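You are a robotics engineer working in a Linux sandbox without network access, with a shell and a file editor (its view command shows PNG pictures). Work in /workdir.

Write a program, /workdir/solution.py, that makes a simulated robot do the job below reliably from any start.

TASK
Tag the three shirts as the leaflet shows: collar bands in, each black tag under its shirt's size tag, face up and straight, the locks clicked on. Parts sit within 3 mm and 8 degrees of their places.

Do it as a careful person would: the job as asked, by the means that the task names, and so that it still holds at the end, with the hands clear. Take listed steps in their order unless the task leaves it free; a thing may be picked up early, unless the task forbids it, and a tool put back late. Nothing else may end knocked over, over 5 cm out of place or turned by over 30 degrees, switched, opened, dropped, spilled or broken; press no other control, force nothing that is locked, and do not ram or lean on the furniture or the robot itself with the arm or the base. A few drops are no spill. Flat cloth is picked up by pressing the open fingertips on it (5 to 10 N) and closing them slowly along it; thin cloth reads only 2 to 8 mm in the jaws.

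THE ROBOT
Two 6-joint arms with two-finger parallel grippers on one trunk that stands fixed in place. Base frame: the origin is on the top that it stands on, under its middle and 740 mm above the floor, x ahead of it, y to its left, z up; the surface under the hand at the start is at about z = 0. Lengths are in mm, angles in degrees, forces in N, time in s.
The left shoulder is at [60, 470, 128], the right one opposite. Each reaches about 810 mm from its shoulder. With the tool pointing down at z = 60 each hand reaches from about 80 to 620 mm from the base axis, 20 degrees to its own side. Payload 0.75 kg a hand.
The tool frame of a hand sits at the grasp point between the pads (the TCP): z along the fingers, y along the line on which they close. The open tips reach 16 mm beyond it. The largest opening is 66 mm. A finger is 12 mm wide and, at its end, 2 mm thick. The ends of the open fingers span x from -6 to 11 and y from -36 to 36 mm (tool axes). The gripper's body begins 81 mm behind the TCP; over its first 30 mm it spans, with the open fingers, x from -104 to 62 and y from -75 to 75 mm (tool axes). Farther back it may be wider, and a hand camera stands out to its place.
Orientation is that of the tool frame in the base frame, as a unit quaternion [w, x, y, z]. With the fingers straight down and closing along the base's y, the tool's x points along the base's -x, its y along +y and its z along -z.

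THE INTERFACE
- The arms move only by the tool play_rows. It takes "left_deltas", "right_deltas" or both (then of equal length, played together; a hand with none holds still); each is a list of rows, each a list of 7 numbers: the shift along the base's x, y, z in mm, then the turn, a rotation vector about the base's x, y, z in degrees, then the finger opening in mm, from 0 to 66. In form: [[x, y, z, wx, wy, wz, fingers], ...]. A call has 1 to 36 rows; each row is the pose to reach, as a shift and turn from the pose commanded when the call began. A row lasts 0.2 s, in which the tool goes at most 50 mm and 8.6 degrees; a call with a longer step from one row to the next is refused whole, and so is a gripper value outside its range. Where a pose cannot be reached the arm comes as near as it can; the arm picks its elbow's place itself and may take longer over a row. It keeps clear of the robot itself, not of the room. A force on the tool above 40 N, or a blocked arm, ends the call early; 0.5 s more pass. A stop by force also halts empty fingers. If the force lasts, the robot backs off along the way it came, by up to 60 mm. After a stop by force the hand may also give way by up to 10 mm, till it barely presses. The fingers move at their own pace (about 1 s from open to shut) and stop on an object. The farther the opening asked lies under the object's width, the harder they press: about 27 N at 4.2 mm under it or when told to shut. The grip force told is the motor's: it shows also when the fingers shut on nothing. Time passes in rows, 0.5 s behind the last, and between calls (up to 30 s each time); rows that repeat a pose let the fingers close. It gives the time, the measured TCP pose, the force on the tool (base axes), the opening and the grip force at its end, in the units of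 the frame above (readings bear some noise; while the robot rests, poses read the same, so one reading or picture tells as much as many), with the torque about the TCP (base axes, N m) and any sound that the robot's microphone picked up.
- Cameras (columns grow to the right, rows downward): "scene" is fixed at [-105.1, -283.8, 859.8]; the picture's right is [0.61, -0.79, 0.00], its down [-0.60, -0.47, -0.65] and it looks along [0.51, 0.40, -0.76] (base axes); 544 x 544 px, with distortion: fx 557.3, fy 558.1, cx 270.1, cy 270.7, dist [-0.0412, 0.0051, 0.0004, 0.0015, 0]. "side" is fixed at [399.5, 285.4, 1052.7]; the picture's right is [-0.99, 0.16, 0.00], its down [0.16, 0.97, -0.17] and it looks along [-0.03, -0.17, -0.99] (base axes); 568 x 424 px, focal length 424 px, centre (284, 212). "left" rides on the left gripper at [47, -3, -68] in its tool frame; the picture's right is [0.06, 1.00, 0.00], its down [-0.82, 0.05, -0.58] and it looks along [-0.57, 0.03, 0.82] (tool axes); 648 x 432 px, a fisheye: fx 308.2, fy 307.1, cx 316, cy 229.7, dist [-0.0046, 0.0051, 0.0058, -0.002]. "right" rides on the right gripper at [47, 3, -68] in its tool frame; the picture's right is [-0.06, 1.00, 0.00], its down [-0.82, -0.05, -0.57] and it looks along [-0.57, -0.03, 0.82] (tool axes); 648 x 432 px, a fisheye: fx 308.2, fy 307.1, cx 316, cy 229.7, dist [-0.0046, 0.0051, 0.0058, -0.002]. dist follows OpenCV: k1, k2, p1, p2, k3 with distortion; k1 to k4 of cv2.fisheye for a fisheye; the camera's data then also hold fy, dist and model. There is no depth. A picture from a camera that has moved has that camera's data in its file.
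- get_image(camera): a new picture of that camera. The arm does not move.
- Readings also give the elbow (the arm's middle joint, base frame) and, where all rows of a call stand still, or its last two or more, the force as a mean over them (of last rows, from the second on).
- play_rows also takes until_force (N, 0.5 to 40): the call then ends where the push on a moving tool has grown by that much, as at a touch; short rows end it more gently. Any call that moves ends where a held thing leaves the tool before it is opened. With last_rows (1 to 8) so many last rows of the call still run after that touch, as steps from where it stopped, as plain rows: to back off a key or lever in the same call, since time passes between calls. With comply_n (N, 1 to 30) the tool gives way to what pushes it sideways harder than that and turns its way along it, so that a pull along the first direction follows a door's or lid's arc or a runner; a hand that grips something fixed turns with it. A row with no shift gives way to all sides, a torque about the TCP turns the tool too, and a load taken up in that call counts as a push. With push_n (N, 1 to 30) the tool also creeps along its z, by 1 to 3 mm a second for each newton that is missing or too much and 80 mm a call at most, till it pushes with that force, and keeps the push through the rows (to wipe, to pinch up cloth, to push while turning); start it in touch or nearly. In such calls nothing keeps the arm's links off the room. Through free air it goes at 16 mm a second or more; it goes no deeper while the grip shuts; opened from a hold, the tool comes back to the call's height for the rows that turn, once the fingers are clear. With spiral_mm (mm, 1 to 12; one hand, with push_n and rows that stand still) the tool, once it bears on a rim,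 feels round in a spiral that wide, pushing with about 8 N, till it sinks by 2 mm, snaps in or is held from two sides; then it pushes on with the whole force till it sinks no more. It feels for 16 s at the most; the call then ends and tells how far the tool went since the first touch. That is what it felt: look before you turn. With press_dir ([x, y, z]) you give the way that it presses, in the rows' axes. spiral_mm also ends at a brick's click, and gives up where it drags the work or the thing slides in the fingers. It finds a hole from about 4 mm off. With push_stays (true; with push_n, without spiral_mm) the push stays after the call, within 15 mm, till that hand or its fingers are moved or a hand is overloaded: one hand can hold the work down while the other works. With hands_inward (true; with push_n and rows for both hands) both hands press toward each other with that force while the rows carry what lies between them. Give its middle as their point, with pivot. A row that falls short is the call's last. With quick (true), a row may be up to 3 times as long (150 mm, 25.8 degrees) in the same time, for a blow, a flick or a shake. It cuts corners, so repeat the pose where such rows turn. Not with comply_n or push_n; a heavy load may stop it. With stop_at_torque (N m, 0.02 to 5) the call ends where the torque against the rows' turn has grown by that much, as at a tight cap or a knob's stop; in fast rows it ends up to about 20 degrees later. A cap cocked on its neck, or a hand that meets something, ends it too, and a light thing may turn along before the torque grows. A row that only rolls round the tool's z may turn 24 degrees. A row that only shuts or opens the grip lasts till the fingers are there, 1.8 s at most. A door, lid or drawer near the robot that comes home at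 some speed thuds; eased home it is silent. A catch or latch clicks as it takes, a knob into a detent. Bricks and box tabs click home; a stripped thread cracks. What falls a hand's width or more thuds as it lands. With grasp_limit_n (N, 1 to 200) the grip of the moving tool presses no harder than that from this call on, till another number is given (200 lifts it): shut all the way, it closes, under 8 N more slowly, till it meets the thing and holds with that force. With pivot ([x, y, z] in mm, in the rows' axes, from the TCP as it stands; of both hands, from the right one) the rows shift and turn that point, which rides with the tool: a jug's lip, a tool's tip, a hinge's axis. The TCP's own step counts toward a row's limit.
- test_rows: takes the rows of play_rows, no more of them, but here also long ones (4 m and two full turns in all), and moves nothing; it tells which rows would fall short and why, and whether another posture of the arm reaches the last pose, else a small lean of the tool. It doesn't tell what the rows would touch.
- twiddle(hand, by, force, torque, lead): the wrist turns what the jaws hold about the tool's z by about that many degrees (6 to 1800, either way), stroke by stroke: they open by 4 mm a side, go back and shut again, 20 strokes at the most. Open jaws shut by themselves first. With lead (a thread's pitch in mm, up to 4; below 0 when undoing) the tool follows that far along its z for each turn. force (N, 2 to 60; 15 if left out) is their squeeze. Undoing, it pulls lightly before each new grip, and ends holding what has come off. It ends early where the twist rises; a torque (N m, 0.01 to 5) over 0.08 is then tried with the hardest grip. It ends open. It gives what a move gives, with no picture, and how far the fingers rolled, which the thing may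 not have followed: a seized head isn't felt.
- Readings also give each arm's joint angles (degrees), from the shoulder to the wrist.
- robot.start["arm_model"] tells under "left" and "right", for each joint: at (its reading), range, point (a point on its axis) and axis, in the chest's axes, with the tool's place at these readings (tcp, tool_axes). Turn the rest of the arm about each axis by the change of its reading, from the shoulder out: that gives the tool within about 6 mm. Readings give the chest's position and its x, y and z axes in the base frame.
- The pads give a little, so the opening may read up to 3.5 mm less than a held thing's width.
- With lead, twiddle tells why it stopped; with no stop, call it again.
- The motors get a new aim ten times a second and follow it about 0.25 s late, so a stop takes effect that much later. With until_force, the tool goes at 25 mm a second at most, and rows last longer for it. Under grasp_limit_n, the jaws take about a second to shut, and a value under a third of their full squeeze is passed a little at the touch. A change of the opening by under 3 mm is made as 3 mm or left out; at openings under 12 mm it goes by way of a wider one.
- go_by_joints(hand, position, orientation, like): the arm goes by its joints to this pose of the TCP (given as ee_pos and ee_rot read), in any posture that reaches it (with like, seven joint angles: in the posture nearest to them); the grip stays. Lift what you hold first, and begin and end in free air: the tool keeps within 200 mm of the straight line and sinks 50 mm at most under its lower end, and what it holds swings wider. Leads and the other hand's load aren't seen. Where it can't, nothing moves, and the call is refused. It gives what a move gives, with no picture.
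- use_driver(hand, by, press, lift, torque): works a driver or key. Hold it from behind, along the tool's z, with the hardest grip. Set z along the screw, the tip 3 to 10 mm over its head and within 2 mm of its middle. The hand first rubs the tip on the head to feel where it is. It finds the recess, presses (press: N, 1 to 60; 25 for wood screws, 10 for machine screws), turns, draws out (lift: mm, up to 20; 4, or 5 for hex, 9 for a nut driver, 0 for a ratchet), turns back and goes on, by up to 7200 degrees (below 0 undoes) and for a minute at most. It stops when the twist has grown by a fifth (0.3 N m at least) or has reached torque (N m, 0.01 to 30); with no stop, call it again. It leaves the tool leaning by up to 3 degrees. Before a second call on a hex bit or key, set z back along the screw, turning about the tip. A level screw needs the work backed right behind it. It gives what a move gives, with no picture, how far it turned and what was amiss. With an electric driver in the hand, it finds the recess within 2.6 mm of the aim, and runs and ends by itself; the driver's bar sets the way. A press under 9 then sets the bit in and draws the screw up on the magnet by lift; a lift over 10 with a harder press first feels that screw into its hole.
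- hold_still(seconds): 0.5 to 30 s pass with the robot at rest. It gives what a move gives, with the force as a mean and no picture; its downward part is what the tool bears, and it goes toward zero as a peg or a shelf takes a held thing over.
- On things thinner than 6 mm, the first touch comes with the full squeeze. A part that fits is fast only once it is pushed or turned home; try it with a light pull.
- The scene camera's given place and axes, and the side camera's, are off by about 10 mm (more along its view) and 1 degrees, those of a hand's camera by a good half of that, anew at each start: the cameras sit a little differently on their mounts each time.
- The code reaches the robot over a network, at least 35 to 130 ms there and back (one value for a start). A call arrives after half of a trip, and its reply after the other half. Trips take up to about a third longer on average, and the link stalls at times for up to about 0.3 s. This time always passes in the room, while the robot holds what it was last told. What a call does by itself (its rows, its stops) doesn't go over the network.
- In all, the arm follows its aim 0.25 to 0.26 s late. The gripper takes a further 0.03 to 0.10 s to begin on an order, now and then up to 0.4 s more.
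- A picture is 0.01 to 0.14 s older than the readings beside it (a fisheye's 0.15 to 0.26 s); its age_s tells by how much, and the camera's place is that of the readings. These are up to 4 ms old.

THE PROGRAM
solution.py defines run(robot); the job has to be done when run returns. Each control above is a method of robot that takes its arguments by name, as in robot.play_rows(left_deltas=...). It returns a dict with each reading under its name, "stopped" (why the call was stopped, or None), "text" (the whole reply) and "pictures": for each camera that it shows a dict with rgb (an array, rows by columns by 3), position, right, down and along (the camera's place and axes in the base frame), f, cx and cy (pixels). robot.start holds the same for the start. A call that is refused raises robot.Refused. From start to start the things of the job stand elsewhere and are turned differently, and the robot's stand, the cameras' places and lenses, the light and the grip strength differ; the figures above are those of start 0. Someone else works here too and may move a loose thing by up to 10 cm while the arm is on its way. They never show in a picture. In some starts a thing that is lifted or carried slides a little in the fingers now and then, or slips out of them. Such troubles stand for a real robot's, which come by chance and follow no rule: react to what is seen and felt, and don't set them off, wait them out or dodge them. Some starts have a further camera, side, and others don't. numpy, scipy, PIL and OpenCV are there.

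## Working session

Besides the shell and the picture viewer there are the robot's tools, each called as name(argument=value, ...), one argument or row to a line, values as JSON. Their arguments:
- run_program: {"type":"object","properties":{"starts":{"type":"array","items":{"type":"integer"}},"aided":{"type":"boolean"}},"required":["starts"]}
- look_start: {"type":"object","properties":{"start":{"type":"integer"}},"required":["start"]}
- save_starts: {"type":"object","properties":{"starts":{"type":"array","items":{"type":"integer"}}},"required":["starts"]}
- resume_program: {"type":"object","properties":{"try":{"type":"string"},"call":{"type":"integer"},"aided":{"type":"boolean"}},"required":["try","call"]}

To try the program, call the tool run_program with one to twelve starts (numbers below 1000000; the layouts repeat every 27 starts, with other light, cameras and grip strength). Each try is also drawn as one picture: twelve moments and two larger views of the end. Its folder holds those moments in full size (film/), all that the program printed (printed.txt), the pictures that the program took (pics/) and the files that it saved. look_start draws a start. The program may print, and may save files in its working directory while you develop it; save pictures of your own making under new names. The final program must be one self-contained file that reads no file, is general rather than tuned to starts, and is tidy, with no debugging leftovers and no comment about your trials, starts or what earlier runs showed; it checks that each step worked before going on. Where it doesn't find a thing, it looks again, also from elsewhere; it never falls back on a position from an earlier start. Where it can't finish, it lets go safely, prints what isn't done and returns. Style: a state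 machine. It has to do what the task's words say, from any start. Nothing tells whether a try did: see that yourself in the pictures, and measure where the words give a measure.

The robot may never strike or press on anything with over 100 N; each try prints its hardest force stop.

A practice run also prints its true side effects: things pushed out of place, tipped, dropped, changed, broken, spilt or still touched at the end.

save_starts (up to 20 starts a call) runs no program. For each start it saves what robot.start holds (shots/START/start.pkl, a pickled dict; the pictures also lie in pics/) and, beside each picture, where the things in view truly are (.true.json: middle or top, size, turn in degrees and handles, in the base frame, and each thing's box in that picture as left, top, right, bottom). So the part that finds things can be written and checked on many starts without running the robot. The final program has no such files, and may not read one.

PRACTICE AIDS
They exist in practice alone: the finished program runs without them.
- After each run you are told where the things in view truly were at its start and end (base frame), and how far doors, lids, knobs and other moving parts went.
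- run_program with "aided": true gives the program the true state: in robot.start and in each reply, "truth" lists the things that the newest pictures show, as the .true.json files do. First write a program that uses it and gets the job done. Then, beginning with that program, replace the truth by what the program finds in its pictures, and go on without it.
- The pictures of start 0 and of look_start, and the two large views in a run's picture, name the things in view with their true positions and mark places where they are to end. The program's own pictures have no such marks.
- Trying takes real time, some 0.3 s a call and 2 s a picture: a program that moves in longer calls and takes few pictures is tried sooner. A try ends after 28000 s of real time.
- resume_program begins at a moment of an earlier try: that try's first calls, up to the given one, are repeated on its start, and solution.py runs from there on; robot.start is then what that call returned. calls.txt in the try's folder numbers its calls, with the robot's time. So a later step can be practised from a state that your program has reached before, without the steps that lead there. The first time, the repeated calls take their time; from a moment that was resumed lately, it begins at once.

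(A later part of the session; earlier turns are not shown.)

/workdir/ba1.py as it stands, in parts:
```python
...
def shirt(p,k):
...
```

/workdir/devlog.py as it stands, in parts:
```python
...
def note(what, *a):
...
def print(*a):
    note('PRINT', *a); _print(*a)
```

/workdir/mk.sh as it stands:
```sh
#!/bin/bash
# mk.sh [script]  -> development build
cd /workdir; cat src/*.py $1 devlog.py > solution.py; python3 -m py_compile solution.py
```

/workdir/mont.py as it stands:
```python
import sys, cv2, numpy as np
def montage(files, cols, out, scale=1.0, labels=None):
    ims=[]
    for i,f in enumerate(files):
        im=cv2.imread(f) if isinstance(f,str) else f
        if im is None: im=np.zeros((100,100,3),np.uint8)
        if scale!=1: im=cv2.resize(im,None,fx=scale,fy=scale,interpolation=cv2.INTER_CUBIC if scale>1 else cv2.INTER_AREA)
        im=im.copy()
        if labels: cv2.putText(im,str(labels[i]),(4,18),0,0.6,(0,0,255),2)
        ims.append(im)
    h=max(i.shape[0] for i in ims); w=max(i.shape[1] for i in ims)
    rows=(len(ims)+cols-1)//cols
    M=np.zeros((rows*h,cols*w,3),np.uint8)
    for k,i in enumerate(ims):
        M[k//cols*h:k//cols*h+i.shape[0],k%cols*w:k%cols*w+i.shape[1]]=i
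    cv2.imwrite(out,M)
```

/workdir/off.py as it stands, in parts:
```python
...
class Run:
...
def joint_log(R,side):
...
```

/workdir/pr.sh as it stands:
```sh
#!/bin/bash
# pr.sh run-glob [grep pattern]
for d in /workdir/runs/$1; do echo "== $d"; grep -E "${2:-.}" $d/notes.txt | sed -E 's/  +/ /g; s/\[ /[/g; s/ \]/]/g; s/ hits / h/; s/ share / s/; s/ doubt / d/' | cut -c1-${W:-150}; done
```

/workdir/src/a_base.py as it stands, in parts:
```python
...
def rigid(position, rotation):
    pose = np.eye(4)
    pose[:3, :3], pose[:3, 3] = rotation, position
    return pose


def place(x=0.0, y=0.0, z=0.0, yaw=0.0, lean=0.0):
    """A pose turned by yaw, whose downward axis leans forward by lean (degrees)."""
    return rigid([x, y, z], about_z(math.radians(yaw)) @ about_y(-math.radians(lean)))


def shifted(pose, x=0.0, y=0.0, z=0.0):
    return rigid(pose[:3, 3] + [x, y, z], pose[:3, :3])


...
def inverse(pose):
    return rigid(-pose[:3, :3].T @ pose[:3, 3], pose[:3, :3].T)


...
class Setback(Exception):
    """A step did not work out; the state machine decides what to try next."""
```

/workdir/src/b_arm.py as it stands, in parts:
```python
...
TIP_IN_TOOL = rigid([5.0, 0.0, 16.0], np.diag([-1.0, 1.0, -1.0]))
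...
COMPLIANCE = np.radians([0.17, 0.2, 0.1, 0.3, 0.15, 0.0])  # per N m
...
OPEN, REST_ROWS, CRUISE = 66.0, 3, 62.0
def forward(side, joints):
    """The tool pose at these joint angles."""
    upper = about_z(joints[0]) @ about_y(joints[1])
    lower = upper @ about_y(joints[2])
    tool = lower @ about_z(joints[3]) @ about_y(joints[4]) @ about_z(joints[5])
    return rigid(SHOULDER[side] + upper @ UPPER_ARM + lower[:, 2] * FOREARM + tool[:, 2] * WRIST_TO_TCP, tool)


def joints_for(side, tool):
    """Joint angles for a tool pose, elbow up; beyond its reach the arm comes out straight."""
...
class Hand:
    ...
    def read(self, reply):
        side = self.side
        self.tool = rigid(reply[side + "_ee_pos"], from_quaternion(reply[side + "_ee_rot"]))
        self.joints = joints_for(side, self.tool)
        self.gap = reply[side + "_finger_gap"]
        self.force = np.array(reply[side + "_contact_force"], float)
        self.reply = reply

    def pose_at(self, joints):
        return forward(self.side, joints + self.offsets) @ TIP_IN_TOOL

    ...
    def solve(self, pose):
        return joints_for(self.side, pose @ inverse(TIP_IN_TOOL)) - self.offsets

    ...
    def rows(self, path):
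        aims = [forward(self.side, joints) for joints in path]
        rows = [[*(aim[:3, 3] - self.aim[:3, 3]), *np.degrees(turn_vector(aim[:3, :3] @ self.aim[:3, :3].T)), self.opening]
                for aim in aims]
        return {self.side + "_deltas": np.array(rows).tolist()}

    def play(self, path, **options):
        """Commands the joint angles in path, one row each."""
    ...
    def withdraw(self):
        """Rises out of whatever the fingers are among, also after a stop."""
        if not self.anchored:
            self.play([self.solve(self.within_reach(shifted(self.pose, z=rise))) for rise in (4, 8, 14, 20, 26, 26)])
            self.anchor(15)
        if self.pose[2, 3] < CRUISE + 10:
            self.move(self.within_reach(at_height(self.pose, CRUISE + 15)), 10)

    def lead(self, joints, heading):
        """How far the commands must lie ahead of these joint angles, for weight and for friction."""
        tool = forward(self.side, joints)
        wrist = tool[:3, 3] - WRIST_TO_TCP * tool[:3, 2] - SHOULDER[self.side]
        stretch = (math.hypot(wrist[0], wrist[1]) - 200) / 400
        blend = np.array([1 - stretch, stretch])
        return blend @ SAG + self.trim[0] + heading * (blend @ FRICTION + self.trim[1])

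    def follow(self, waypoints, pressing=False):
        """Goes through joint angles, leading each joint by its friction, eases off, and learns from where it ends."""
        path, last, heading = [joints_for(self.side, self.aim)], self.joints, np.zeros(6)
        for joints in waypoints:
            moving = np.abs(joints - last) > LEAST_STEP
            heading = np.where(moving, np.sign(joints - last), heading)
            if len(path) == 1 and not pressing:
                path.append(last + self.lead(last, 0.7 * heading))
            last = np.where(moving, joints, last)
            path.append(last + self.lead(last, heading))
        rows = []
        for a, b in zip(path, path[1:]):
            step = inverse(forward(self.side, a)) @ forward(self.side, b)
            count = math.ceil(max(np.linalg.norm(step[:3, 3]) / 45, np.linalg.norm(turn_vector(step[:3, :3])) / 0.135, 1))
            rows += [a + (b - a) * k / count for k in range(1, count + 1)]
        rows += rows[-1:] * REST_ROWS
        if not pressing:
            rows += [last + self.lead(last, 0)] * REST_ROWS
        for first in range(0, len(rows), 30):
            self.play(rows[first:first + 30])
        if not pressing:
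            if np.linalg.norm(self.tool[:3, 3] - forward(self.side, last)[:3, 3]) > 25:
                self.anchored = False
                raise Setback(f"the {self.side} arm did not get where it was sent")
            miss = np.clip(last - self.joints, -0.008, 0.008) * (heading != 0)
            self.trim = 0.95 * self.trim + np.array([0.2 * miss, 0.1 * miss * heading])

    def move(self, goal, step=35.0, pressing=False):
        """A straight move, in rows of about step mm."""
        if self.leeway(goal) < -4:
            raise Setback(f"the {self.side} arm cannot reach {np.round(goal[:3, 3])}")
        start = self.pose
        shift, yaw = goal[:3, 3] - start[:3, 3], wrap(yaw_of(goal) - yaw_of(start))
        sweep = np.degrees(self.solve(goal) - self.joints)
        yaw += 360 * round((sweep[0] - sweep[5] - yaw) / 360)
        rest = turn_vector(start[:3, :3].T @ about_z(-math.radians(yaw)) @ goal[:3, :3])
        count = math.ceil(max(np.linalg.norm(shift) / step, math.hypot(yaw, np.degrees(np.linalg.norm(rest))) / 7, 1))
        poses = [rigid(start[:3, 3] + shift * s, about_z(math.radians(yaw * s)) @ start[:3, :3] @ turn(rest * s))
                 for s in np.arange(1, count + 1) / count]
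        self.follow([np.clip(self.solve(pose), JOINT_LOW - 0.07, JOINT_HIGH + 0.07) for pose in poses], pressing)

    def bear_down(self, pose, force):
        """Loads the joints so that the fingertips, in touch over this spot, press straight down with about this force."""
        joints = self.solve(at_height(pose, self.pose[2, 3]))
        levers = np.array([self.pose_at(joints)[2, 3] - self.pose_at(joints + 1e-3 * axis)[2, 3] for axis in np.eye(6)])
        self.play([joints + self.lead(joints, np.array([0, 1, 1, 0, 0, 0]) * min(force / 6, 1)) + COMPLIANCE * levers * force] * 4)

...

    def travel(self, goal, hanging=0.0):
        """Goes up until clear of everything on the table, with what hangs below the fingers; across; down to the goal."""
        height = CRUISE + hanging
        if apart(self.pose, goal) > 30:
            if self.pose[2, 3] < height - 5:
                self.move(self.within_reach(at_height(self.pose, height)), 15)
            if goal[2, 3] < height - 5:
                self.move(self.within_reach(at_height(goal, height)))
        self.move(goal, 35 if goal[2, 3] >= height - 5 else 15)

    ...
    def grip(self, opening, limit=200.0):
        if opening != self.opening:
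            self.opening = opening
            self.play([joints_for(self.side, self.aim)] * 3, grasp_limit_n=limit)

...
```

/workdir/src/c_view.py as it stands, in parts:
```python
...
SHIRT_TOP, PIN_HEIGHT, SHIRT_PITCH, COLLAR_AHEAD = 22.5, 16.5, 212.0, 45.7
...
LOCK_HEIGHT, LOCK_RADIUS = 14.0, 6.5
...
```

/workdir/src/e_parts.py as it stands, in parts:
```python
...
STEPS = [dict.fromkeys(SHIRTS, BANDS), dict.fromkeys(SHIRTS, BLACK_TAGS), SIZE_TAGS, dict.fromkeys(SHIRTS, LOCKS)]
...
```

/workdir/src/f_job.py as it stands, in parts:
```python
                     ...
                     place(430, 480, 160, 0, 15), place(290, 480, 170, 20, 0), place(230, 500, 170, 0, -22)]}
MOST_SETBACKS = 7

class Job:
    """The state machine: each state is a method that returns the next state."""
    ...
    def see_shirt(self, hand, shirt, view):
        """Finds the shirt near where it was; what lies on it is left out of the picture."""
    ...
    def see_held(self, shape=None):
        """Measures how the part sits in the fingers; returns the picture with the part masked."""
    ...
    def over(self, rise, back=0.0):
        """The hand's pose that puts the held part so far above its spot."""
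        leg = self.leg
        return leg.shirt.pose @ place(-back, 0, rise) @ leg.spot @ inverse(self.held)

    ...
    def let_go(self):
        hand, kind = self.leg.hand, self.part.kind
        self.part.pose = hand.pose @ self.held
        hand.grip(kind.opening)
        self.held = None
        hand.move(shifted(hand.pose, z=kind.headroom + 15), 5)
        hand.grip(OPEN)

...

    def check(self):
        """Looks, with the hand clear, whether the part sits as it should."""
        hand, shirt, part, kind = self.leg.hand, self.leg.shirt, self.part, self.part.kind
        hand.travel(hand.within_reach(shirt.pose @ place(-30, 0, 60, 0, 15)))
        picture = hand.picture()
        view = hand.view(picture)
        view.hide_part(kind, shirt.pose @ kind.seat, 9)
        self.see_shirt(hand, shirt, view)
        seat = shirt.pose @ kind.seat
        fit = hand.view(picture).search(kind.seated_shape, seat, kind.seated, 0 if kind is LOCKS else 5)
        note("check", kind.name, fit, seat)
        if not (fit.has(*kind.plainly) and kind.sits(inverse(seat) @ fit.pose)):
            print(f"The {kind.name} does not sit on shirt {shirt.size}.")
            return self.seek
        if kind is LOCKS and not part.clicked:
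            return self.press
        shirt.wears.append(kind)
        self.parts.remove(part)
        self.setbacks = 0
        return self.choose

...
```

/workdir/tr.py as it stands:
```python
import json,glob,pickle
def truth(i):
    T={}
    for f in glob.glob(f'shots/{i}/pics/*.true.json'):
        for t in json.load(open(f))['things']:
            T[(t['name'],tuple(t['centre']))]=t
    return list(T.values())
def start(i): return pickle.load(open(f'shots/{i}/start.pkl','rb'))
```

View /workdir/v/a.png

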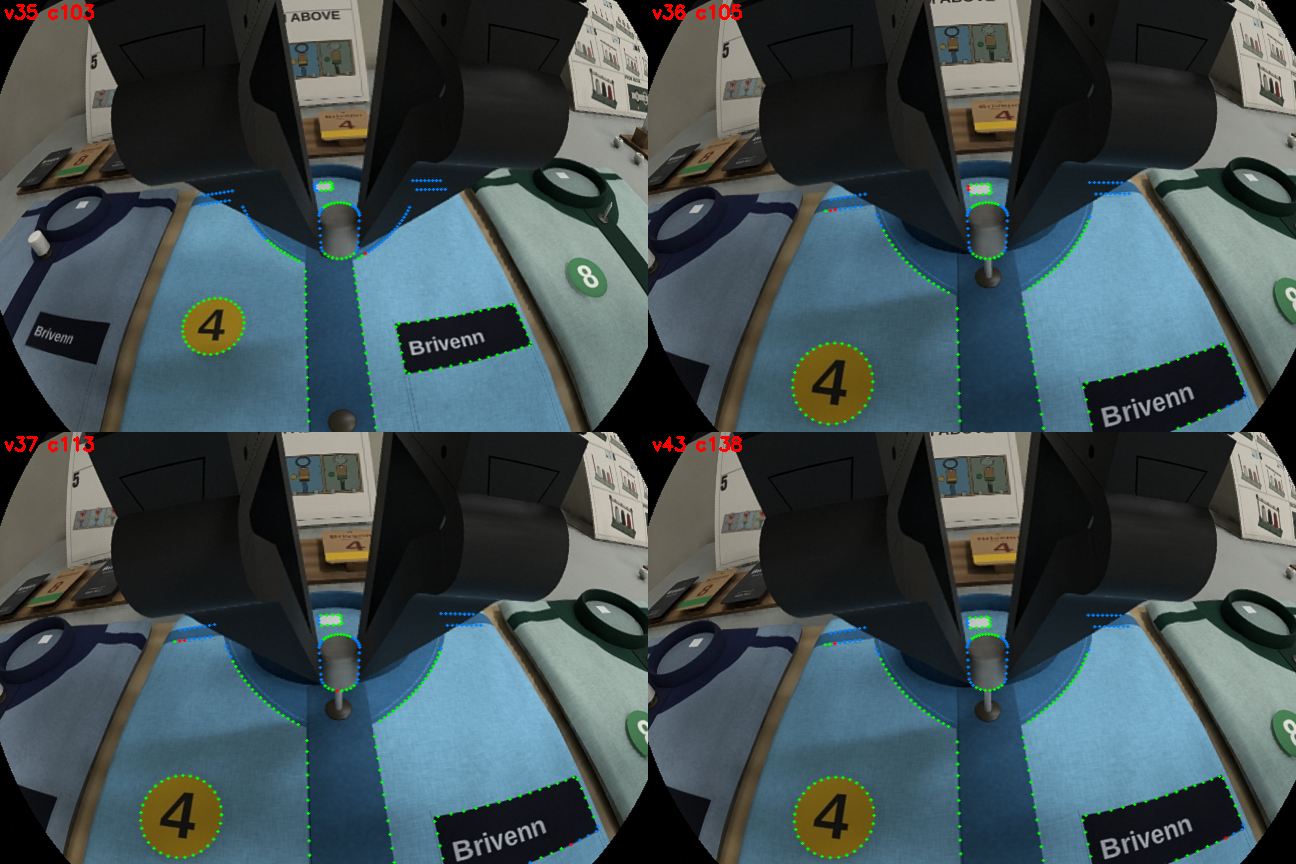

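```bash
cd /workdir && cat > t.py <<'E'
from off import *
R=Run('029_start8')
L=[e for e in joint_log(R,'right') if 'cmd' in e and 103<e['call']<143]
ref=None
for e in L:
    p=e['tool']@TIP_IN_TOOL
    if ref is None: ref=p[:3,3].copy(); q0=e['q']
    print(e['call'],(p[:3,3]-ref).round(1),'q',(e['q']-q0).round(2),'lead',(e['cmd'][-4]-e['q']).round(2),len(e['cmd']))
print(q0)
E
python3 t.py | sed -E 's/  +/ /g; s/\[ /[/g; s/ \]/]/g'
```

```text
104 [0. 0. 0.] q [0. 0. 0. 0. 0. 0.] lead [-0.16 -0.2 -0.78 -0.03 -0.23 0.01] 13
106 [1.3 -1.3 -3.4] q [-0.23 -0.08 0.77 0.1 -0.79 0.09] lead [-0.02 0.07 -0.66 -0.21 0.23 0.26] 8
107 [0.6 -1.2 -7.1] q [-0.13 0.61 0.22 0.05 -0.31 0.14] lead [0.18 -0.53 -0.9 -0.29 0.32 -0.] 8
108 [0.5 -0.6 -0.4] q [-0.12 -0.36 0.73 0.08 -0.68 0.26] lead [0.01 -2.37 -1.06 -0.13 0.51 -0.08] 8
109 [-0.2 -0.6 -0.6] q [-0.04 -0.32 0.71 0.04 -0.56 0.33] lead [-0.05 0.32 -1.37 -0.06 0.54 -0.03] 8
110 [0.5 0.7 -4.1] q [-0.03 0.33 0.19 -0. -0.59 0.25] lead [-0.18 -0.2 -0.98 -0.05 0.62 -0.19] 8
111 [1.6 2.3 -7.2] q [-0. 0.56 0.42 -0.27 -1.45 0.55] lead [-0.21 -0.05 0.48 -0.05 -0.31 0.2] 13
112 [0.7 -0.9 -1.3] q [-0.14 0.33 -0.4 0.14 0.45 -0.03] lead [-0.12 -3.04 -0.65 -0.04 0.05 -0.07] 8
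114 [0.8 -1. -4.6] q [-0.17 0.38 0.15 0.12 -0.2 0.38] lead [0.03 -3.06 0.02 -0.25 -0.35 0.13] 8
115 [-0.5 -0.8 -4.5] q [-0.08 0.31 0.24 0.24 -0.17 0.32] lead [0.11 -3.05 -0.04 -0.21 -0.43 0.08] 8
116 [1.4 -1.1 -3.4] q [-0.21 0.13 0.4 0.08 -0.46 0.39] lead [-0.06 -2.9 -0.6 -0.22 -0.2 -0.04] 8
117 [-0.2 0.9 -5.1] q [-0.04 0.44 0.12 0.21 -0.52 0.54] lead [0.07 -0.44 -0.66 -0.21 0.4 -0.14] 8
118 [0.6 0.4 -4.] q [-0.09 0.32 0.16 0.11 -0.5 0.39] lead [-0.17 -3.1 0.05 -0.26 0.42 -0.19] 8
119 [0.9 1.3 -7.2] q [0.04 0.35 0.82 -0.32 -1.5 0.64] lead [-0.14 -0.01 0.37 0.06 -0.43 0.23] 13
120 [1.5 -1.1 -1.8] q [-0.26 0.19 -0.04 0.2 0.01 0.06] lead [-0.01 -3.1 -0.74 -0.04 0.36 -0.01] 8
122 [1.3 -0. -2.4] q [-0.18 0.56 -0.6 0.16 0.33 0.08] lead [0.19 -0.47 0.7 -0.26 -0.74 0.02] 8
123 [-0.9 0.9 -7.] q [0.07 0.39 0.61 0.09 -1. 0.35] lead [-0.04 0.04 0.59 -0.3 -0.88 0.36] 14
124 [0.6 0.1 1.2] q [-0.07 0.22 -0.67 0.1 0.61 0.21] lead [-0.19 -3.04 -0.27 -0.1 -0.09 -0.22] 8
126 [-0.3 -1.8 -7.2] q [-0.05 0.15 1.11 -0.03 -0.94 0.4] lead [-0.21 -0.03 -0.8 0.05 0.22 -0.15] 8
127 [-0.3 -1.8 -6.7] q [-0.12 0.02 1.21 0.12 -1.04 0.2] lead [-0.16 0.14 -1.78 -0.23 1.03 -0.13] 8
128 [0.6 -1.4 -7.2] q [-0.09 0.54 0.39 -0.09 -0.41 0.37] lead [-0.06 -0.29 -1.11 -0.07 0.54 -0.13] 8
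129 [1.2 1.2 -0.6] q [-0.11 -0.08 0.27 0.04 -0.74 0.38] lead [-0.01 -2.58 -1.1 0.06 0.93 -0.31] 8
130 [-0.5 -0.1 -3.5] q [-0.04 0.2 0.25 0.2 -0.33 0.38] lead [-0.09 -0.01 -1.15 -0.21 0.65 -0.36] 8
131 [1.1 2. -7.4] q [0.03 0.65 0.27 -0.22 -1.15 0.39] lead [-0.28 -0. 0.67 0.01 -0.6 0.32] 13
133 [0.6 1.8 28.3] q [0.04 -0.57 -4.38 0.2 4.62 -1.23] lead [-0.06 -2.91 -0.91 -0.05 0.41 -0.23] 11
135 [-37.9 -0.7 26.2] q [3.84 -4.59 3.33 -0.31 2.46 3.67] lead [0.21 -2.53 -0.37 -0.1 -0.22 0.24] 9
137 [0. -0.2 0.9] q [-0.07 0.14 -0.48 0.21 0.55 0.21] lead [-0.14 -0.21 -0.34 -0.15 -0.86 -0.23] 13
139 [0.5 0.3 -5.2] q [-0.13 0.72 -0.38 0.26 -0. 0.1] lead [-0.17 -0.47 0.26 -0.12 -0.47 0.11] 8
140 [-0. -0.4 -5.2] q [-0.13 0.64 -0.26 0.33 0.11 0.19] lead [-0.01 -3.12 0.22 -0.32 -0.14 -0.09] 8
141 [1.1 -0.2 -2.9] q [-0.12 0.48 -0.34 0.03 0.12 0.11] lead [-0.03 -3.05 0.34 -0.08 -0.58 0.07] 8
142 [2.7 -1.2 -14.1] q [-0.29 0.81 1.25 -0.18 -1.9 0.59] lead [0.16 -0.34 -0.23 0.14 0.07 0.13] 14
[67.34 43.75 56. -17.8 77.22 75.14]
```

```bash
cd /workdir && cat > e10.py <<'E'
STEPS[:3] = []
OFFS = [(2.5, 0), (0, -2.5), (-2, 2)]
def cap(self):
    hand, leg = self.leg.hand, self.leg
    tip = PIN_HEIGHT + LOCK_HEIGHT - leg.spot[2, 3]
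    hand.move(self.over(tip + 5), 8)
    self.see_shirt(hand, leg.shirt, self.see_held())
    off = OFFS.pop() if OFFS else (0, 0)
    hand.move(shifted(self.over(tip + 1), *off), 2)
    note("cap0", inverse(leg.shirt.pose @ leg.spot) @ hand.pose @ self.held, hand.force)
    t = hand.reply["time_s"]
    try:
        hand.play([joints_for(hand.side, hand.aim)] * 3, push_n=10, spiral_mm=4, press_dir=[0, 0, -1])
    except Setback as e: note("cap stop", e)
    note("cap1", inverse(leg.shirt.pose @ leg.spot) @ hand.pose @ self.held, hand.force, hand.reply["time_s"] - t, hand.heard, [l for l in hand.reply["text"].split("\n") if not l.startswith(("left", "right", "chest", "time"))])
    hand.anchored = False; hand.aim = hand.tool.copy()
    self.part.pose = hand.pose @ self.held
    hand.grip(34); self.held = None
    note("cap2", inverse(leg.shirt.pose @ leg.spot) @ hand.pose)
    hand.withdraw(); hand.grip(OPEN)
    self.part.clicked = True
    return self.check
Job.cap = cap
E
./mk.sh e10.py
```

```text
(no output)
```

run_program(
  starts=[8],
  aided=true,
)

```text
start 8: the program ran to its end; ended at 529 s after 274 calls; force stops 0; side effects: none; picture: runs/030_start8/film.png
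truly, at the start (base frame, mm): shirt board middle [290.0, 27.0, 20.0], turned -93.0 degrees; collar band middle [193.0, 462.0, 10.0], turned -105.0 degrees; black hang tag middle [518.0, 396.0, 14.0], turned -92.0 degrees; size six tag middle [512.0, 150.0, 14.0], turned -92.0 degrees; collar band middle [315.0, 428.0, 10.0], turned -114.0 degrees; black hang tag middle [513.0, 232.0, 14.0], turned -92.0 degrees; size four tag middle [509.0, -14.0, 14.0], turned -92.0 degrees; collar band middle [401.0, 480.0, 10.0], turned -84.0 degrees; black hang tag middle [507.0, 68.0, 14.0], turned -92.0 degrees; size eight tag middle [515.0, 314.0, 14.0], turned -92.0 degrees; tag lock middle [523.0, -94.0, 12.0], turned 88.0 degrees; tag lock middle [486.0, -135.0, 12.0], turned 88.0 degrees; tag lock middle [521.0, -178.0, 12.0], turned 88.0 degrees; tag rack middle [512.0, 116.0, 7.0], turned -92.0 degrees; tagging leaflet middle [689.0, 152.0, 133.0], turned -89.0 degrees; thumb nut middle [310.0, -425.0, 7.0], turned 90.0 degrees
truly, at the end (base frame, mm): shirt board middle [289.0, 26.0, 20.0], turned -94.0 degrees; collar band middle [193.0, 462.0, 10.0], turned -105.0 degrees; black hang tag middle [518.0, 397.0, 14.0], turned -92.0 degrees; size six tag middle [512.0, 151.0, 14.0], turned -92.0 degrees; collar band middle [315.0, 428.0, 10.0], turned -114.0 degrees; black hang tag middle [513.0, 233.0, 14.0], turned -92.0 degrees; size four tag middle [509.0, -13.0, 14.0], turned -92.0 degrees; collar band middle [401.0, 480.0, 10.0], turned -84.0 degrees; black hang tag middle [508.0, 69.0, 14.0], turned -92.0 degrees; size eight tag middle [515.0, 315.0, 14.0], turned -92.0 degrees; tag lock middle [335.0, 23.0, 34.0], turned 87.0 degrees; tag lock middle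 [318.0, 26.0, 31.0], turned 84.0 degrees; tag lock middle [313.0, -188.0, 37.0], turned 65.0 degrees; thumb nut middle [310.0, -425.0, 7.0], turned 90.0 degrees; thumb nut middle [250.0, -425.0, 7.0], turned 90.0 degrees; eyelet middle [370.0, -425.0, 8.0], turned 90.0 degrees
The lock does not sit on shirt 4.
The lock does not sit on shirt 4.
Setback: no lock is in sight and in reach
Setback: no lock is in sight and in reach
Setback: no lock is in sight and in reach
Setback: no lock is in sight and in reach
Setback: no lock is in sight and in reach
```

```bash
cd /workdir && W=400 ./pr.sh '030_start8' ' (cap|press|PRINT)|check lock'
```

```text
== /workdir/runs/030_start8
c45 v30 cap0 [-2.5 2.7 15.2 -0.1 0. 0.1] [-1.7 -5.8 -1.8]
c46 v30 cap stop the right arm was stopped: stopped in row 3 (right hand): it sank and bears again, or is held from two sides; the commanded pose is now the measured one
c46 v30 cap1 [-4.8 1.2 -5.7 0.7 0. -1.8] [4.3 11.7 3.] 7.700000000000003 ['the right tool went since the first touch: [-3.7, -3.6, -14.6]', 'stopped in row 3 (right hand): it sank and bears again, or is held from two sides; the commanded pose is now the measured one']
c47 v30 cap2 [-5.1 2.8 -15.4 0.5 -15.9 -1.9]
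c53 v32 check lock h8 s0.16 d0.56/0.10 [0. -0. 1.8 -0. 0. 0.] [([319.0, 27.0, 31.0], 84.0, 0)]
c53 v32 PRINT The lock does not sit on shirt 4.
c103 v65 cap0 [0.9 -2.8 13. -0. -0. 0.] [-1.5 -2.8 -1.9]
c104 v65 cap1 [-3.1 -1.7 -4.6 -1.6 -1.6 -1.1] [10.2 7.4 12.8] 18.30000000000001 ['the right tool went since the first touch: [-5.8, -0.7, -4.0]']
c105 v65 cap2 [-2. -1.5 -14.6 -1.4 -17.6 -0.5]
c111 v67 check lock h47 s0.94 d0.49/0.10 [0.2 0.1 1.3 -0. -0. -0.] [([313.0, -188.0, 37.0], 65.0, 0)]
c126 v72 cap0 [1.1 -0.2 13. -0.1 0.1 0.1] [-4.9 -13.3 -3.4]
c127 v72 cap stop the right arm was stopped: stopped in row 3 (right hand): it sank and bears again, or is held from two sides; the commanded pose is now the measured one
c127 v72 cap1 [1.7 1.8 7.2 -0.4 -0.5 -0.5] [2.7 8.4 4.7] 9.099999999999994 ['the right tool went since the first touch: [-0.9, -1.1, -2.1]', 'stopped in row 3 (right hand): it sank and bears again, or is held from two sides; the commanded pose is now the measured one']
c128 v72 cap2 [2.3 2.3 -2.9 -0.5 -16.5 -0.3]
c134 v74 check lock h13 s0.26 d0.81/0.10 [-0. 0.1 -2.3 0. -0. 0.] [([335.0, 23.0, 34.0], 87.0, 93), ([318.0, 26.0, 31.0], 84.0, 0)]
c134 v74 PRINT The lock does not sit on shirt 4.
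c172 v102 PRINT Setback: no lock is in sight and in reach
c197 v126 PRINT Setback: no lock is in sight and in reach
c222 v150 PRINT Setback: no lock is in sight and in reach
c247 v174 PRINT Setback: no lock is in sight and in reach
c272 v198 PRINT Setback: no lock is in sight and in reach
```

```bash
cd /workdir && python3 - <<'E'
p='src/b_arm.py'; s=open(p).read()
a=s.index('    def bear_down('); b=s.index('    def travel(')
s=s[:a]+'''    def slopes(self):
        """How far the fingertips move for each joint, in mm per radian."""
        return np.array([(self.pose_at(self.joints + 1e-3 * axis) - self.pose)[:3, 3] for axis in np.eye(6)]).T * 1e3

    def nudge(self, shift):
        """A turn of joints that shifts the fingertips a little: by the wrist, which sticks least, and for height the shoulder."""
        used, change = [3, 4, 1][:len(shift)], np.zeros(6)
        change[used] = np.linalg.solve(self.slopes()[:len(shift), used], shift)
        return change

    def settle(self, goal, within=1.0, step=8.0):
        """Moves, and corrects until the readings put the fingertips within so many mm of the goal."""
        self.move(goal, step)
        for _ in range(4):
            miss = (goal - self.pose)[:3, 3]
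            level = abs(miss[2]) < 1.5 * within
            note("settle", miss)
            if level and np.linalg.norm(miss[:2]) < within:
                return
            self.follow([self.joints + self.nudge(miss[:2] if level else miss)])

    def bear_down(self, spot, forces, done):
        """Presses straight down with one force after the other until done(), steering the fingertips over the spot."""
        joints, loading = self.joints, -COMPLIANCE * self.slopes()[2] / 1000
        for force in forces:
            if done():
                break
            joints = joints + 0.8 * self.nudge((spot - self.pose)[:2, 3])
            self.play([joints + self.lead(joints, np.array([0, 1, 0.5, 0, 0, 0])) + loading * force] * 4)
            note("bear", force, (self.pose - spot)[:3, 3], self.force, self.heard)
        self.follow([self.joints])
        return done()

'''+s[b:]
s=s.replace('''    def follow(self, waypoints, pressing=False):''','''    def follow(self, waypoints, touching=False):''')
s=s.replace('''            if len(path) == 1 and not pressing:''','''            if len(path) == 1:''')
s=s.replace('''        rows += rows[-1:] * REST_ROWS
        if not pressing:
            rows += [last + self.lead(last, 0)] * REST_ROWS
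''','''        rows += rows[-1:] * REST_ROWS + [last + self.lead(last, 0)] * REST_ROWS
''')
a=s.index('        if not pressing:\n            if np.linalg.norm(self.tool'); b=s.index('    def move(')
s=s[:a]+'''        if np.linalg.norm(self.tool[:3, 3] - forward(self.side, last)[:3, 3]) > 25:
            self.anchored = False
            raise Setback(f"the {self.side} arm did not get where it was sent")
        if not touching:
            miss = np.clip(last - self.joints, -0.008, 0.008) * (heading != 0)
            self.trim = 0.95 * self.trim + np.array([0.2 * miss, 0.1 * miss * heading])

'''+s[b:]
s=s.replace('pressing=False','touching=False').replace('for pose in poses], pressing)','for pose in poses], touching)')
s=s.replace('''    def travel(''','''    def lower(self, depth):
        """Sinks slowly onto something, by the shoulder and the wrist alone."""
        change = self.nudge([0, 0, -depth])
        self.follow([self.joints + change * share for share in np.linspace(0, 1, math.ceil(depth / 1.5) + 1)[1:]], touching=True)

    def travel(''')
open(p,'w').write(s)
p='src/f_job.py'; s=open(p).read()
a=s.index('    def cap(self):'); b=s.index('    def check(self):')
s=s[:a]+'''    def cap(self):
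        """Sets the lock over the pin, and presses as hard as the fingers' hold on it allows."""
        hand, leg = self.leg.hand, self.leg

        def rise():
            return (hand.pose - self.over(0))[2, 3]

        for _ in range(3):
            hand.move(self.over(LOCK_ON_TIP + 7), 8)
            self.see_shirt(hand, leg.shirt, self.see_held())
            hand.settle(self.over(LOCK_ON_TIP + 3), 0.7)
            hand.lower(rise() - 5)
            note("cap", (hand.pose - self.over(0))[:3, 3], hand.force)
            if hand.bear_down(self.over(0), (2, 2, 3, 3, 4), lambda: rise() < LOCK_ON_TIP - 2):
                hand.move(self.over(1.5), 1.5, touching=True)
                hand.heard = ""
                hand.bear_down(self.over(0), range(8, 29, 4), lambda: "snap" in hand.heard or rise() < -3)
                self.part.clicked = "snap" in hand.heard
                self.let_go()
                return self.check
        raise Setback("the lock does not go over the pin")

    def press(self):
        """Presses on the lock's top with the edge of the shut fingertips until it clicks."""
        hand, leg = self.leg.hand, self.leg
        tips = leg.shirt.pose @ leg.spot @ rigid([0, 0, 0], leg.grip[:3, :3]) @ place(5.5)
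        hand.grip(0.0)
        hand.move(shifted(tips, z=14), 12)
        hand.settle(shifted(tips, z=5), 0.7)
        hand.heard = ""
        hand.lower(5)
        self.part.clicked = hand.bear_down(hand.pose, (*range(8, 33, 4), 20, 12, 20, 12, 28), lambda: "snap" in hand.heard)
        hand.withdraw()
        hand.grip(OPEN)
        if not self.part.clicked:
            raise Setback("the lock did not click")
        return self.check

'''+s[b:]
s=s.replace('MOST_SETBACKS = 7','LOCK_ON_TIP = 9.0  # how far above its seat a lock rests on the pin\'s tip\nMOST_SETBACKS = 7')
open(p,'w').write(s)
E
./mk.sh lo.py; sed -n '/def follow/,/def slopes/p' src/b_arm.py
```

```text
    def follow(self, waypoints, touching=False):
        """Goes through joint angles, leading each joint by its friction, eases off, and learns from where it ends."""
        path, last, heading = [joints_for(self.side, self.aim)], self.joints, np.zeros(6)
        for joints in waypoints:
            moving = np.abs(joints - last) > LEAST_STEP
            heading = np.where(moving, np.sign(joints - last), heading)
            if len(path) == 1:
                path.append(last + self.lead(last, 0.7 * heading))
            last = np.where(moving, joints, last)
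            path.append(last + self.lead(last, heading))
        rows = []
        for a, b in zip(path, path[1:]):
            step = inverse(forward(self.side, a)) @ forward(self.side, b)
            count = math.ceil(max(np.linalg.norm(step[:3, 3]) / 45, np.linalg.norm(turn_vector(step[:3, :3])) / 0.135, 1))
            rows += [a + (b - a) * k / count for k in range(1, count + 1)]
        rows += rows[-1:] * REST_ROWS + [last + self.lead(last, 0)] * REST_ROWS
        for first in range(0, len(rows), 30):
            self.play(rows[first:first + 30])
        if np.linalg.norm(self.tool[:3, 3] - forward(self.side, last)[:3, 3]) > 25:
            self.anchored = False
            raise Setback(f"the {self.side} arm did not get where it was sent")
        if not touching:
            miss = np.clip(last - self.joints, -0.008, 0.008) * (heading != 0)
            self.trim = 0.95 * self.trim + np.array([0.2 * miss, 0.1 * miss * heading])

    def move(self, goal, step=35.0, touching=False):
        """A straight move, in rows of about step mm."""
        if self.leeway(goal) < -4:
            raise Setback(f"the {self.side} arm cannot reach {np.round(goal[:3, 3])}")
        start = self.pose
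        shift, yaw = goal[:3, 3] - start[:3, 3], wrap(yaw_of(goal) - yaw_of(start))
        sweep = np.degrees(self.solve(goal) - self.joints)
        yaw += 360 * round((sweep[0] - sweep[5] - yaw) / 360)
        rest = turn_vector(start[:3, :3].T @ about_z(-math.radians(yaw)) @ goal[:3, :3])
        count = math.ceil(max(np.linalg.norm(shift) / step, math.hypot(yaw, np.degrees(np.linalg.norm(rest))) / 7, 1))
        poses = [rigid(start[:3, 3] + shift * s, about_z(math.radians(yaw * s)) @ start[:3, :3] @ turn(rest * s))
                 for s in np.arange(1, count + 1) / count]
        self.follow([np.clip(self.solve(pose), JOINT_LOW - 0.07, JOINT_HIGH + 0.07) for pose in poses], touching)

    def slopes(self):
```

run_program(
  starts=[7,8,10],
  aided=true,
)

```text
start 7: the program ran to its end; ended at 496 s after 273 calls; force stops 1, the hardest at 40 N; side effects: none; picture: runs/031_start7/film.png
truly, at the start (base frame, mm): shirt board middle [267.0, 82.0, 20.0], turned -95.0 degrees; collar band middle [230.0, 497.0, 10.0], turned -106.0 degrees; black hang tag middle [488.0, 364.0, 14.0], turned -89.0 degrees; size six tag middle [492.0, 118.0, 14.0], turned -89.0 degrees; collar band middle [311.0, 468.0, 10.0], turned -94.0 degrees; black hang tag middle [489.0, 200.0, 14.0], turned -89.0 degrees; size four tag middle [495.0, -46.0, 14.0], turned -89.0 degrees; collar band middle [417.0, 478.0, 10.0], turned -63.0 degrees; black hang tag middle [491.0, 36.0, 14.0], turned -89.0 degrees; size eight tag middle [489.0, 282.0, 14.0], turned -89.0 degrees; tag lock middle [513.0, -126.0, 12.0], turned 91.0 degrees; tag lock middle [477.0, -169.0, 12.0], turned 91.0 degrees; tag lock middle [514.0, -210.0, 12.0], turned 91.0 degrees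; tag rack middle [493.0, 84.0, 7.0], turned -89.0 degrees; thumb nut middle [310.0, -425.0, 7.0], turned 90.0 degrees; eyelet middle [370.0, -425.0, 8.0], turned 90.0 degrees
truly, at the end (base frame, mm): shirt board middle [266.0, 82.0, 20.0], turned -95.0 degrees; collar band middle [230.0, 497.0, 10.0], turned -106.0 degrees; black hang tag middle [488.0, 364.0, 14.0], turned -89.0 degrees; size six tag middle [492.0, 118.0, 14.0], turned -89.0 degrees; collar band middle [311.0, 468.0, 10.0], turned -94.0 degrees; black hang tag middle [489.0, 200.0, 14.0], turned -89.0 degrees; size four tag middle [495.0, -46.0, 14.0], turned -89.0 degrees; collar band middle [417.0, 478.0, 10.0], turned -63.0 degrees; black hang tag middle [491.0, 36.0, 14.0], turned -89.0 degrees; size eight tag middle [489.0, 282.0, 14.0], turned -89.0 degrees; tag lock middle [322.0, 291.0, 35.0], turned 83.0 degrees; tag lock middle [303.0, 79.0, 35.0], turned 126.0 degrees; tag lock middle [285.0, -134.0, 35.0], turned 84.0 degrees; thumb nut middle [310.0, -425.0, 7.0], turned 90.0 degrees; thumb nut middle [250.0, -425.0, 7.0], turned 90.0 degrees; eyelet middle [370.0, -425.0, 8.0], turned 90.0 degrees
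Setback: the left arm was stopped: stopped in row 4 (left hand): the force on the tool passed its limit at 40 N (the readings are from after the stop); the commanded pose is now the measured one
Setback: the lock did not click
Setback: the lock did not click

start 8: the program ran to its end; ended at 439 s after 238 calls; force stops 0; side effects: none; picture: runs/031_start8/film.png
truly, at the start (base frame, mm): shirt board middle [290.0, 27.0, 20.0], turned -93.0 degrees; collar band middle [193.0, 462.0, 10.0], turned -105.0 degrees; black hang tag middle [518.0, 396.0, 14.0], turned -92.0 degrees; size six tag middle [512.0, 150.0, 14.0], turned -92.0 degrees; collar band middle [315.0, 428.0, 10.0], turned -114.0 degrees; black hang tag middle [513.0, 232.0, 14.0], turned -92.0 degrees; size four tag middle [509.0, -14.0, 14.0], turned -92.0 degrees; collar band middle [401.0, 480.0, 10.0], turned -84.0 degrees; black hang tag middle [507.0, 68.0, 14.0], turned -92.0 degrees; size eight tag middle [515.0, 314.0, 14.0], turned -92.0 degrees; tag lock middle [523.0, -94.0, 12.0], turned 88.0 degrees; tag lock middle [486.0, -135.0, 12.0], turned 88.0 degrees; tag lock middle [521.0, -178.0, 12.0], turned 88.0 degrees; tag rack middle [512.0, 116.0, 7.0], turned -92.0 degrees; tagging leaflet middle [689.0, 152.0, 133.0], turned -89.0 degrees; thumb nut middle [310.0, -425.0, 7.0], turned 90.0 degrees
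truly, at the end (base frame, mm): shirt board middle [289.0, 27.0, 20.0], turned -93.0 degrees; collar band middle [193.0, 462.0, 10.0], turned -105.0 degrees; black hang tag middle [518.0, 396.0, 14.0], turned -92.0 degrees; size six tag middle [512.0, 150.0, 14.0], turned -92.0 degrees; collar band middle [315.0, 428.0, 10.0], turned -114.0 degrees; black hang tag middle [513.0, 232.0, 14.0], turned -92.0 degrees; size four tag middle [509.0, -14.0, 14.0], turned -92.0 degrees; collar band middle [401.0, 480.0, 10.0], turned -84.0 degrees; black hang tag middle [507.0, 68.0, 14.0], turned -92.0 degrees; size eight tag middle [515.0, 314.0, 14.0], turned -92.0 degrees; tag lock middle [339.0, 238.0, 35.0], turned 82.0 degrees; tag lock middle [326.0, 25.0, 35.0], turned 87.0 degrees; tag lock middle [313.0, -188.0, 35.0], turned 73.0 degrees; thumb nut middle [310.0, -425.0, 7.0], turned 90.0 degrees; thumb nut middle [250.0, -425.0, 7.0], turned 90.0 degrees; eyelet middle [370.0, -425.0, 8.0], turned 90.0 degrees
Setback: the lock did not click
Setback: the lock is not where it was

start 10: the program ran to its end; ended at 457 s after 256 calls; force stops 0; side effects: none; picture: runs/031_start10/film.png
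truly, at the start (base frame, mm): shirt board middle [259.0, 51.0, 20.0], turned -86.0 degrees; collar band middle [206.0, 444.0, 10.0], turned -105.0 degrees; black hang tag middle [473.0, 354.0, 14.0], turned -89.0 degrees; size six tag middle [480.0, 108.0, 14.0], turned -89.0 degrees; collar band middle [325.0, 471.0, 10.0], turned -98.0 degrees; black hang tag middle [476.0, 190.0, 14.0], turned -89.0 degrees; size four tag middle [486.0, -56.0, 14.0], turned -89.0 degrees; collar band middle [466.0, 467.0, 10.0], turned -81.0 degrees; black hang tag middle [480.0, 26.0, 14.0], turned -89.0 degrees; size eight tag middle [475.0, 272.0, 14.0], turned -89.0 degrees; tag lock middle [505.0, -135.0, 12.0], turned 91.0 degrees; tag lock middle [469.0, -178.0, 12.0], turned 91.0 degrees; tag lock middle [506.0, -219.0, 12.0], turned 91.0 degrees; tag rack middle [482.0, 74.0, 7.0], turned -89.0 degrees; tagging leaflet middle [682.0, 136.0, 133.0], turned -88.0 degrees; thumb nut middle [310.0, -425.0, 7.0], turned 90.0 degrees
truly, at the end (base frame, mm): shirt board middle [258.0, 51.0, 20.0], turned -86.0 degrees; collar band middle [206.0, 444.0, 10.0], turned -105.0 degrees; black hang tag middle [473.0, 354.0, 14.0], turned -89.0 degrees; size six tag middle [480.0, 108.0, 14.0], turned -89.0 degrees; collar band middle [325.0, 471.0, 10.0], turned -98.0 degrees; black hang tag middle [476.0, 190.0, 14.0], turned -89.0 degrees; size four tag middle [486.0, -56.0, 14.0], turned -89.0 degrees; collar band middle [466.0, 467.0, 10.0], turned -81.0 degrees; black hang tag middle [480.0, 26.0, 14.0], turned -89.0 degrees; size eight tag middle [475.0, 272.0, 14.0], turned -89.0 degrees; tag lock middle [281.0, 266.0, 35.0], turned 93.0 degrees; tag lock middle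 [295.0, 54.0, 35.0], turned 98.0 degrees; tag lock middle [309.0, -159.0, 35.0], turned 117.0 degrees; thumb nut middle [310.0, -425.0, 7.0], turned 90.0 degrees; thumb nut middle [250.0, -425.0, 7.0], turned 90.0 degrees; eyelet middle [370.0, -425.0, 8.0], turned 90.0 degrees
Setback: the lock did not click
Setback: the lock did not click
Setback: the lock did not click
```

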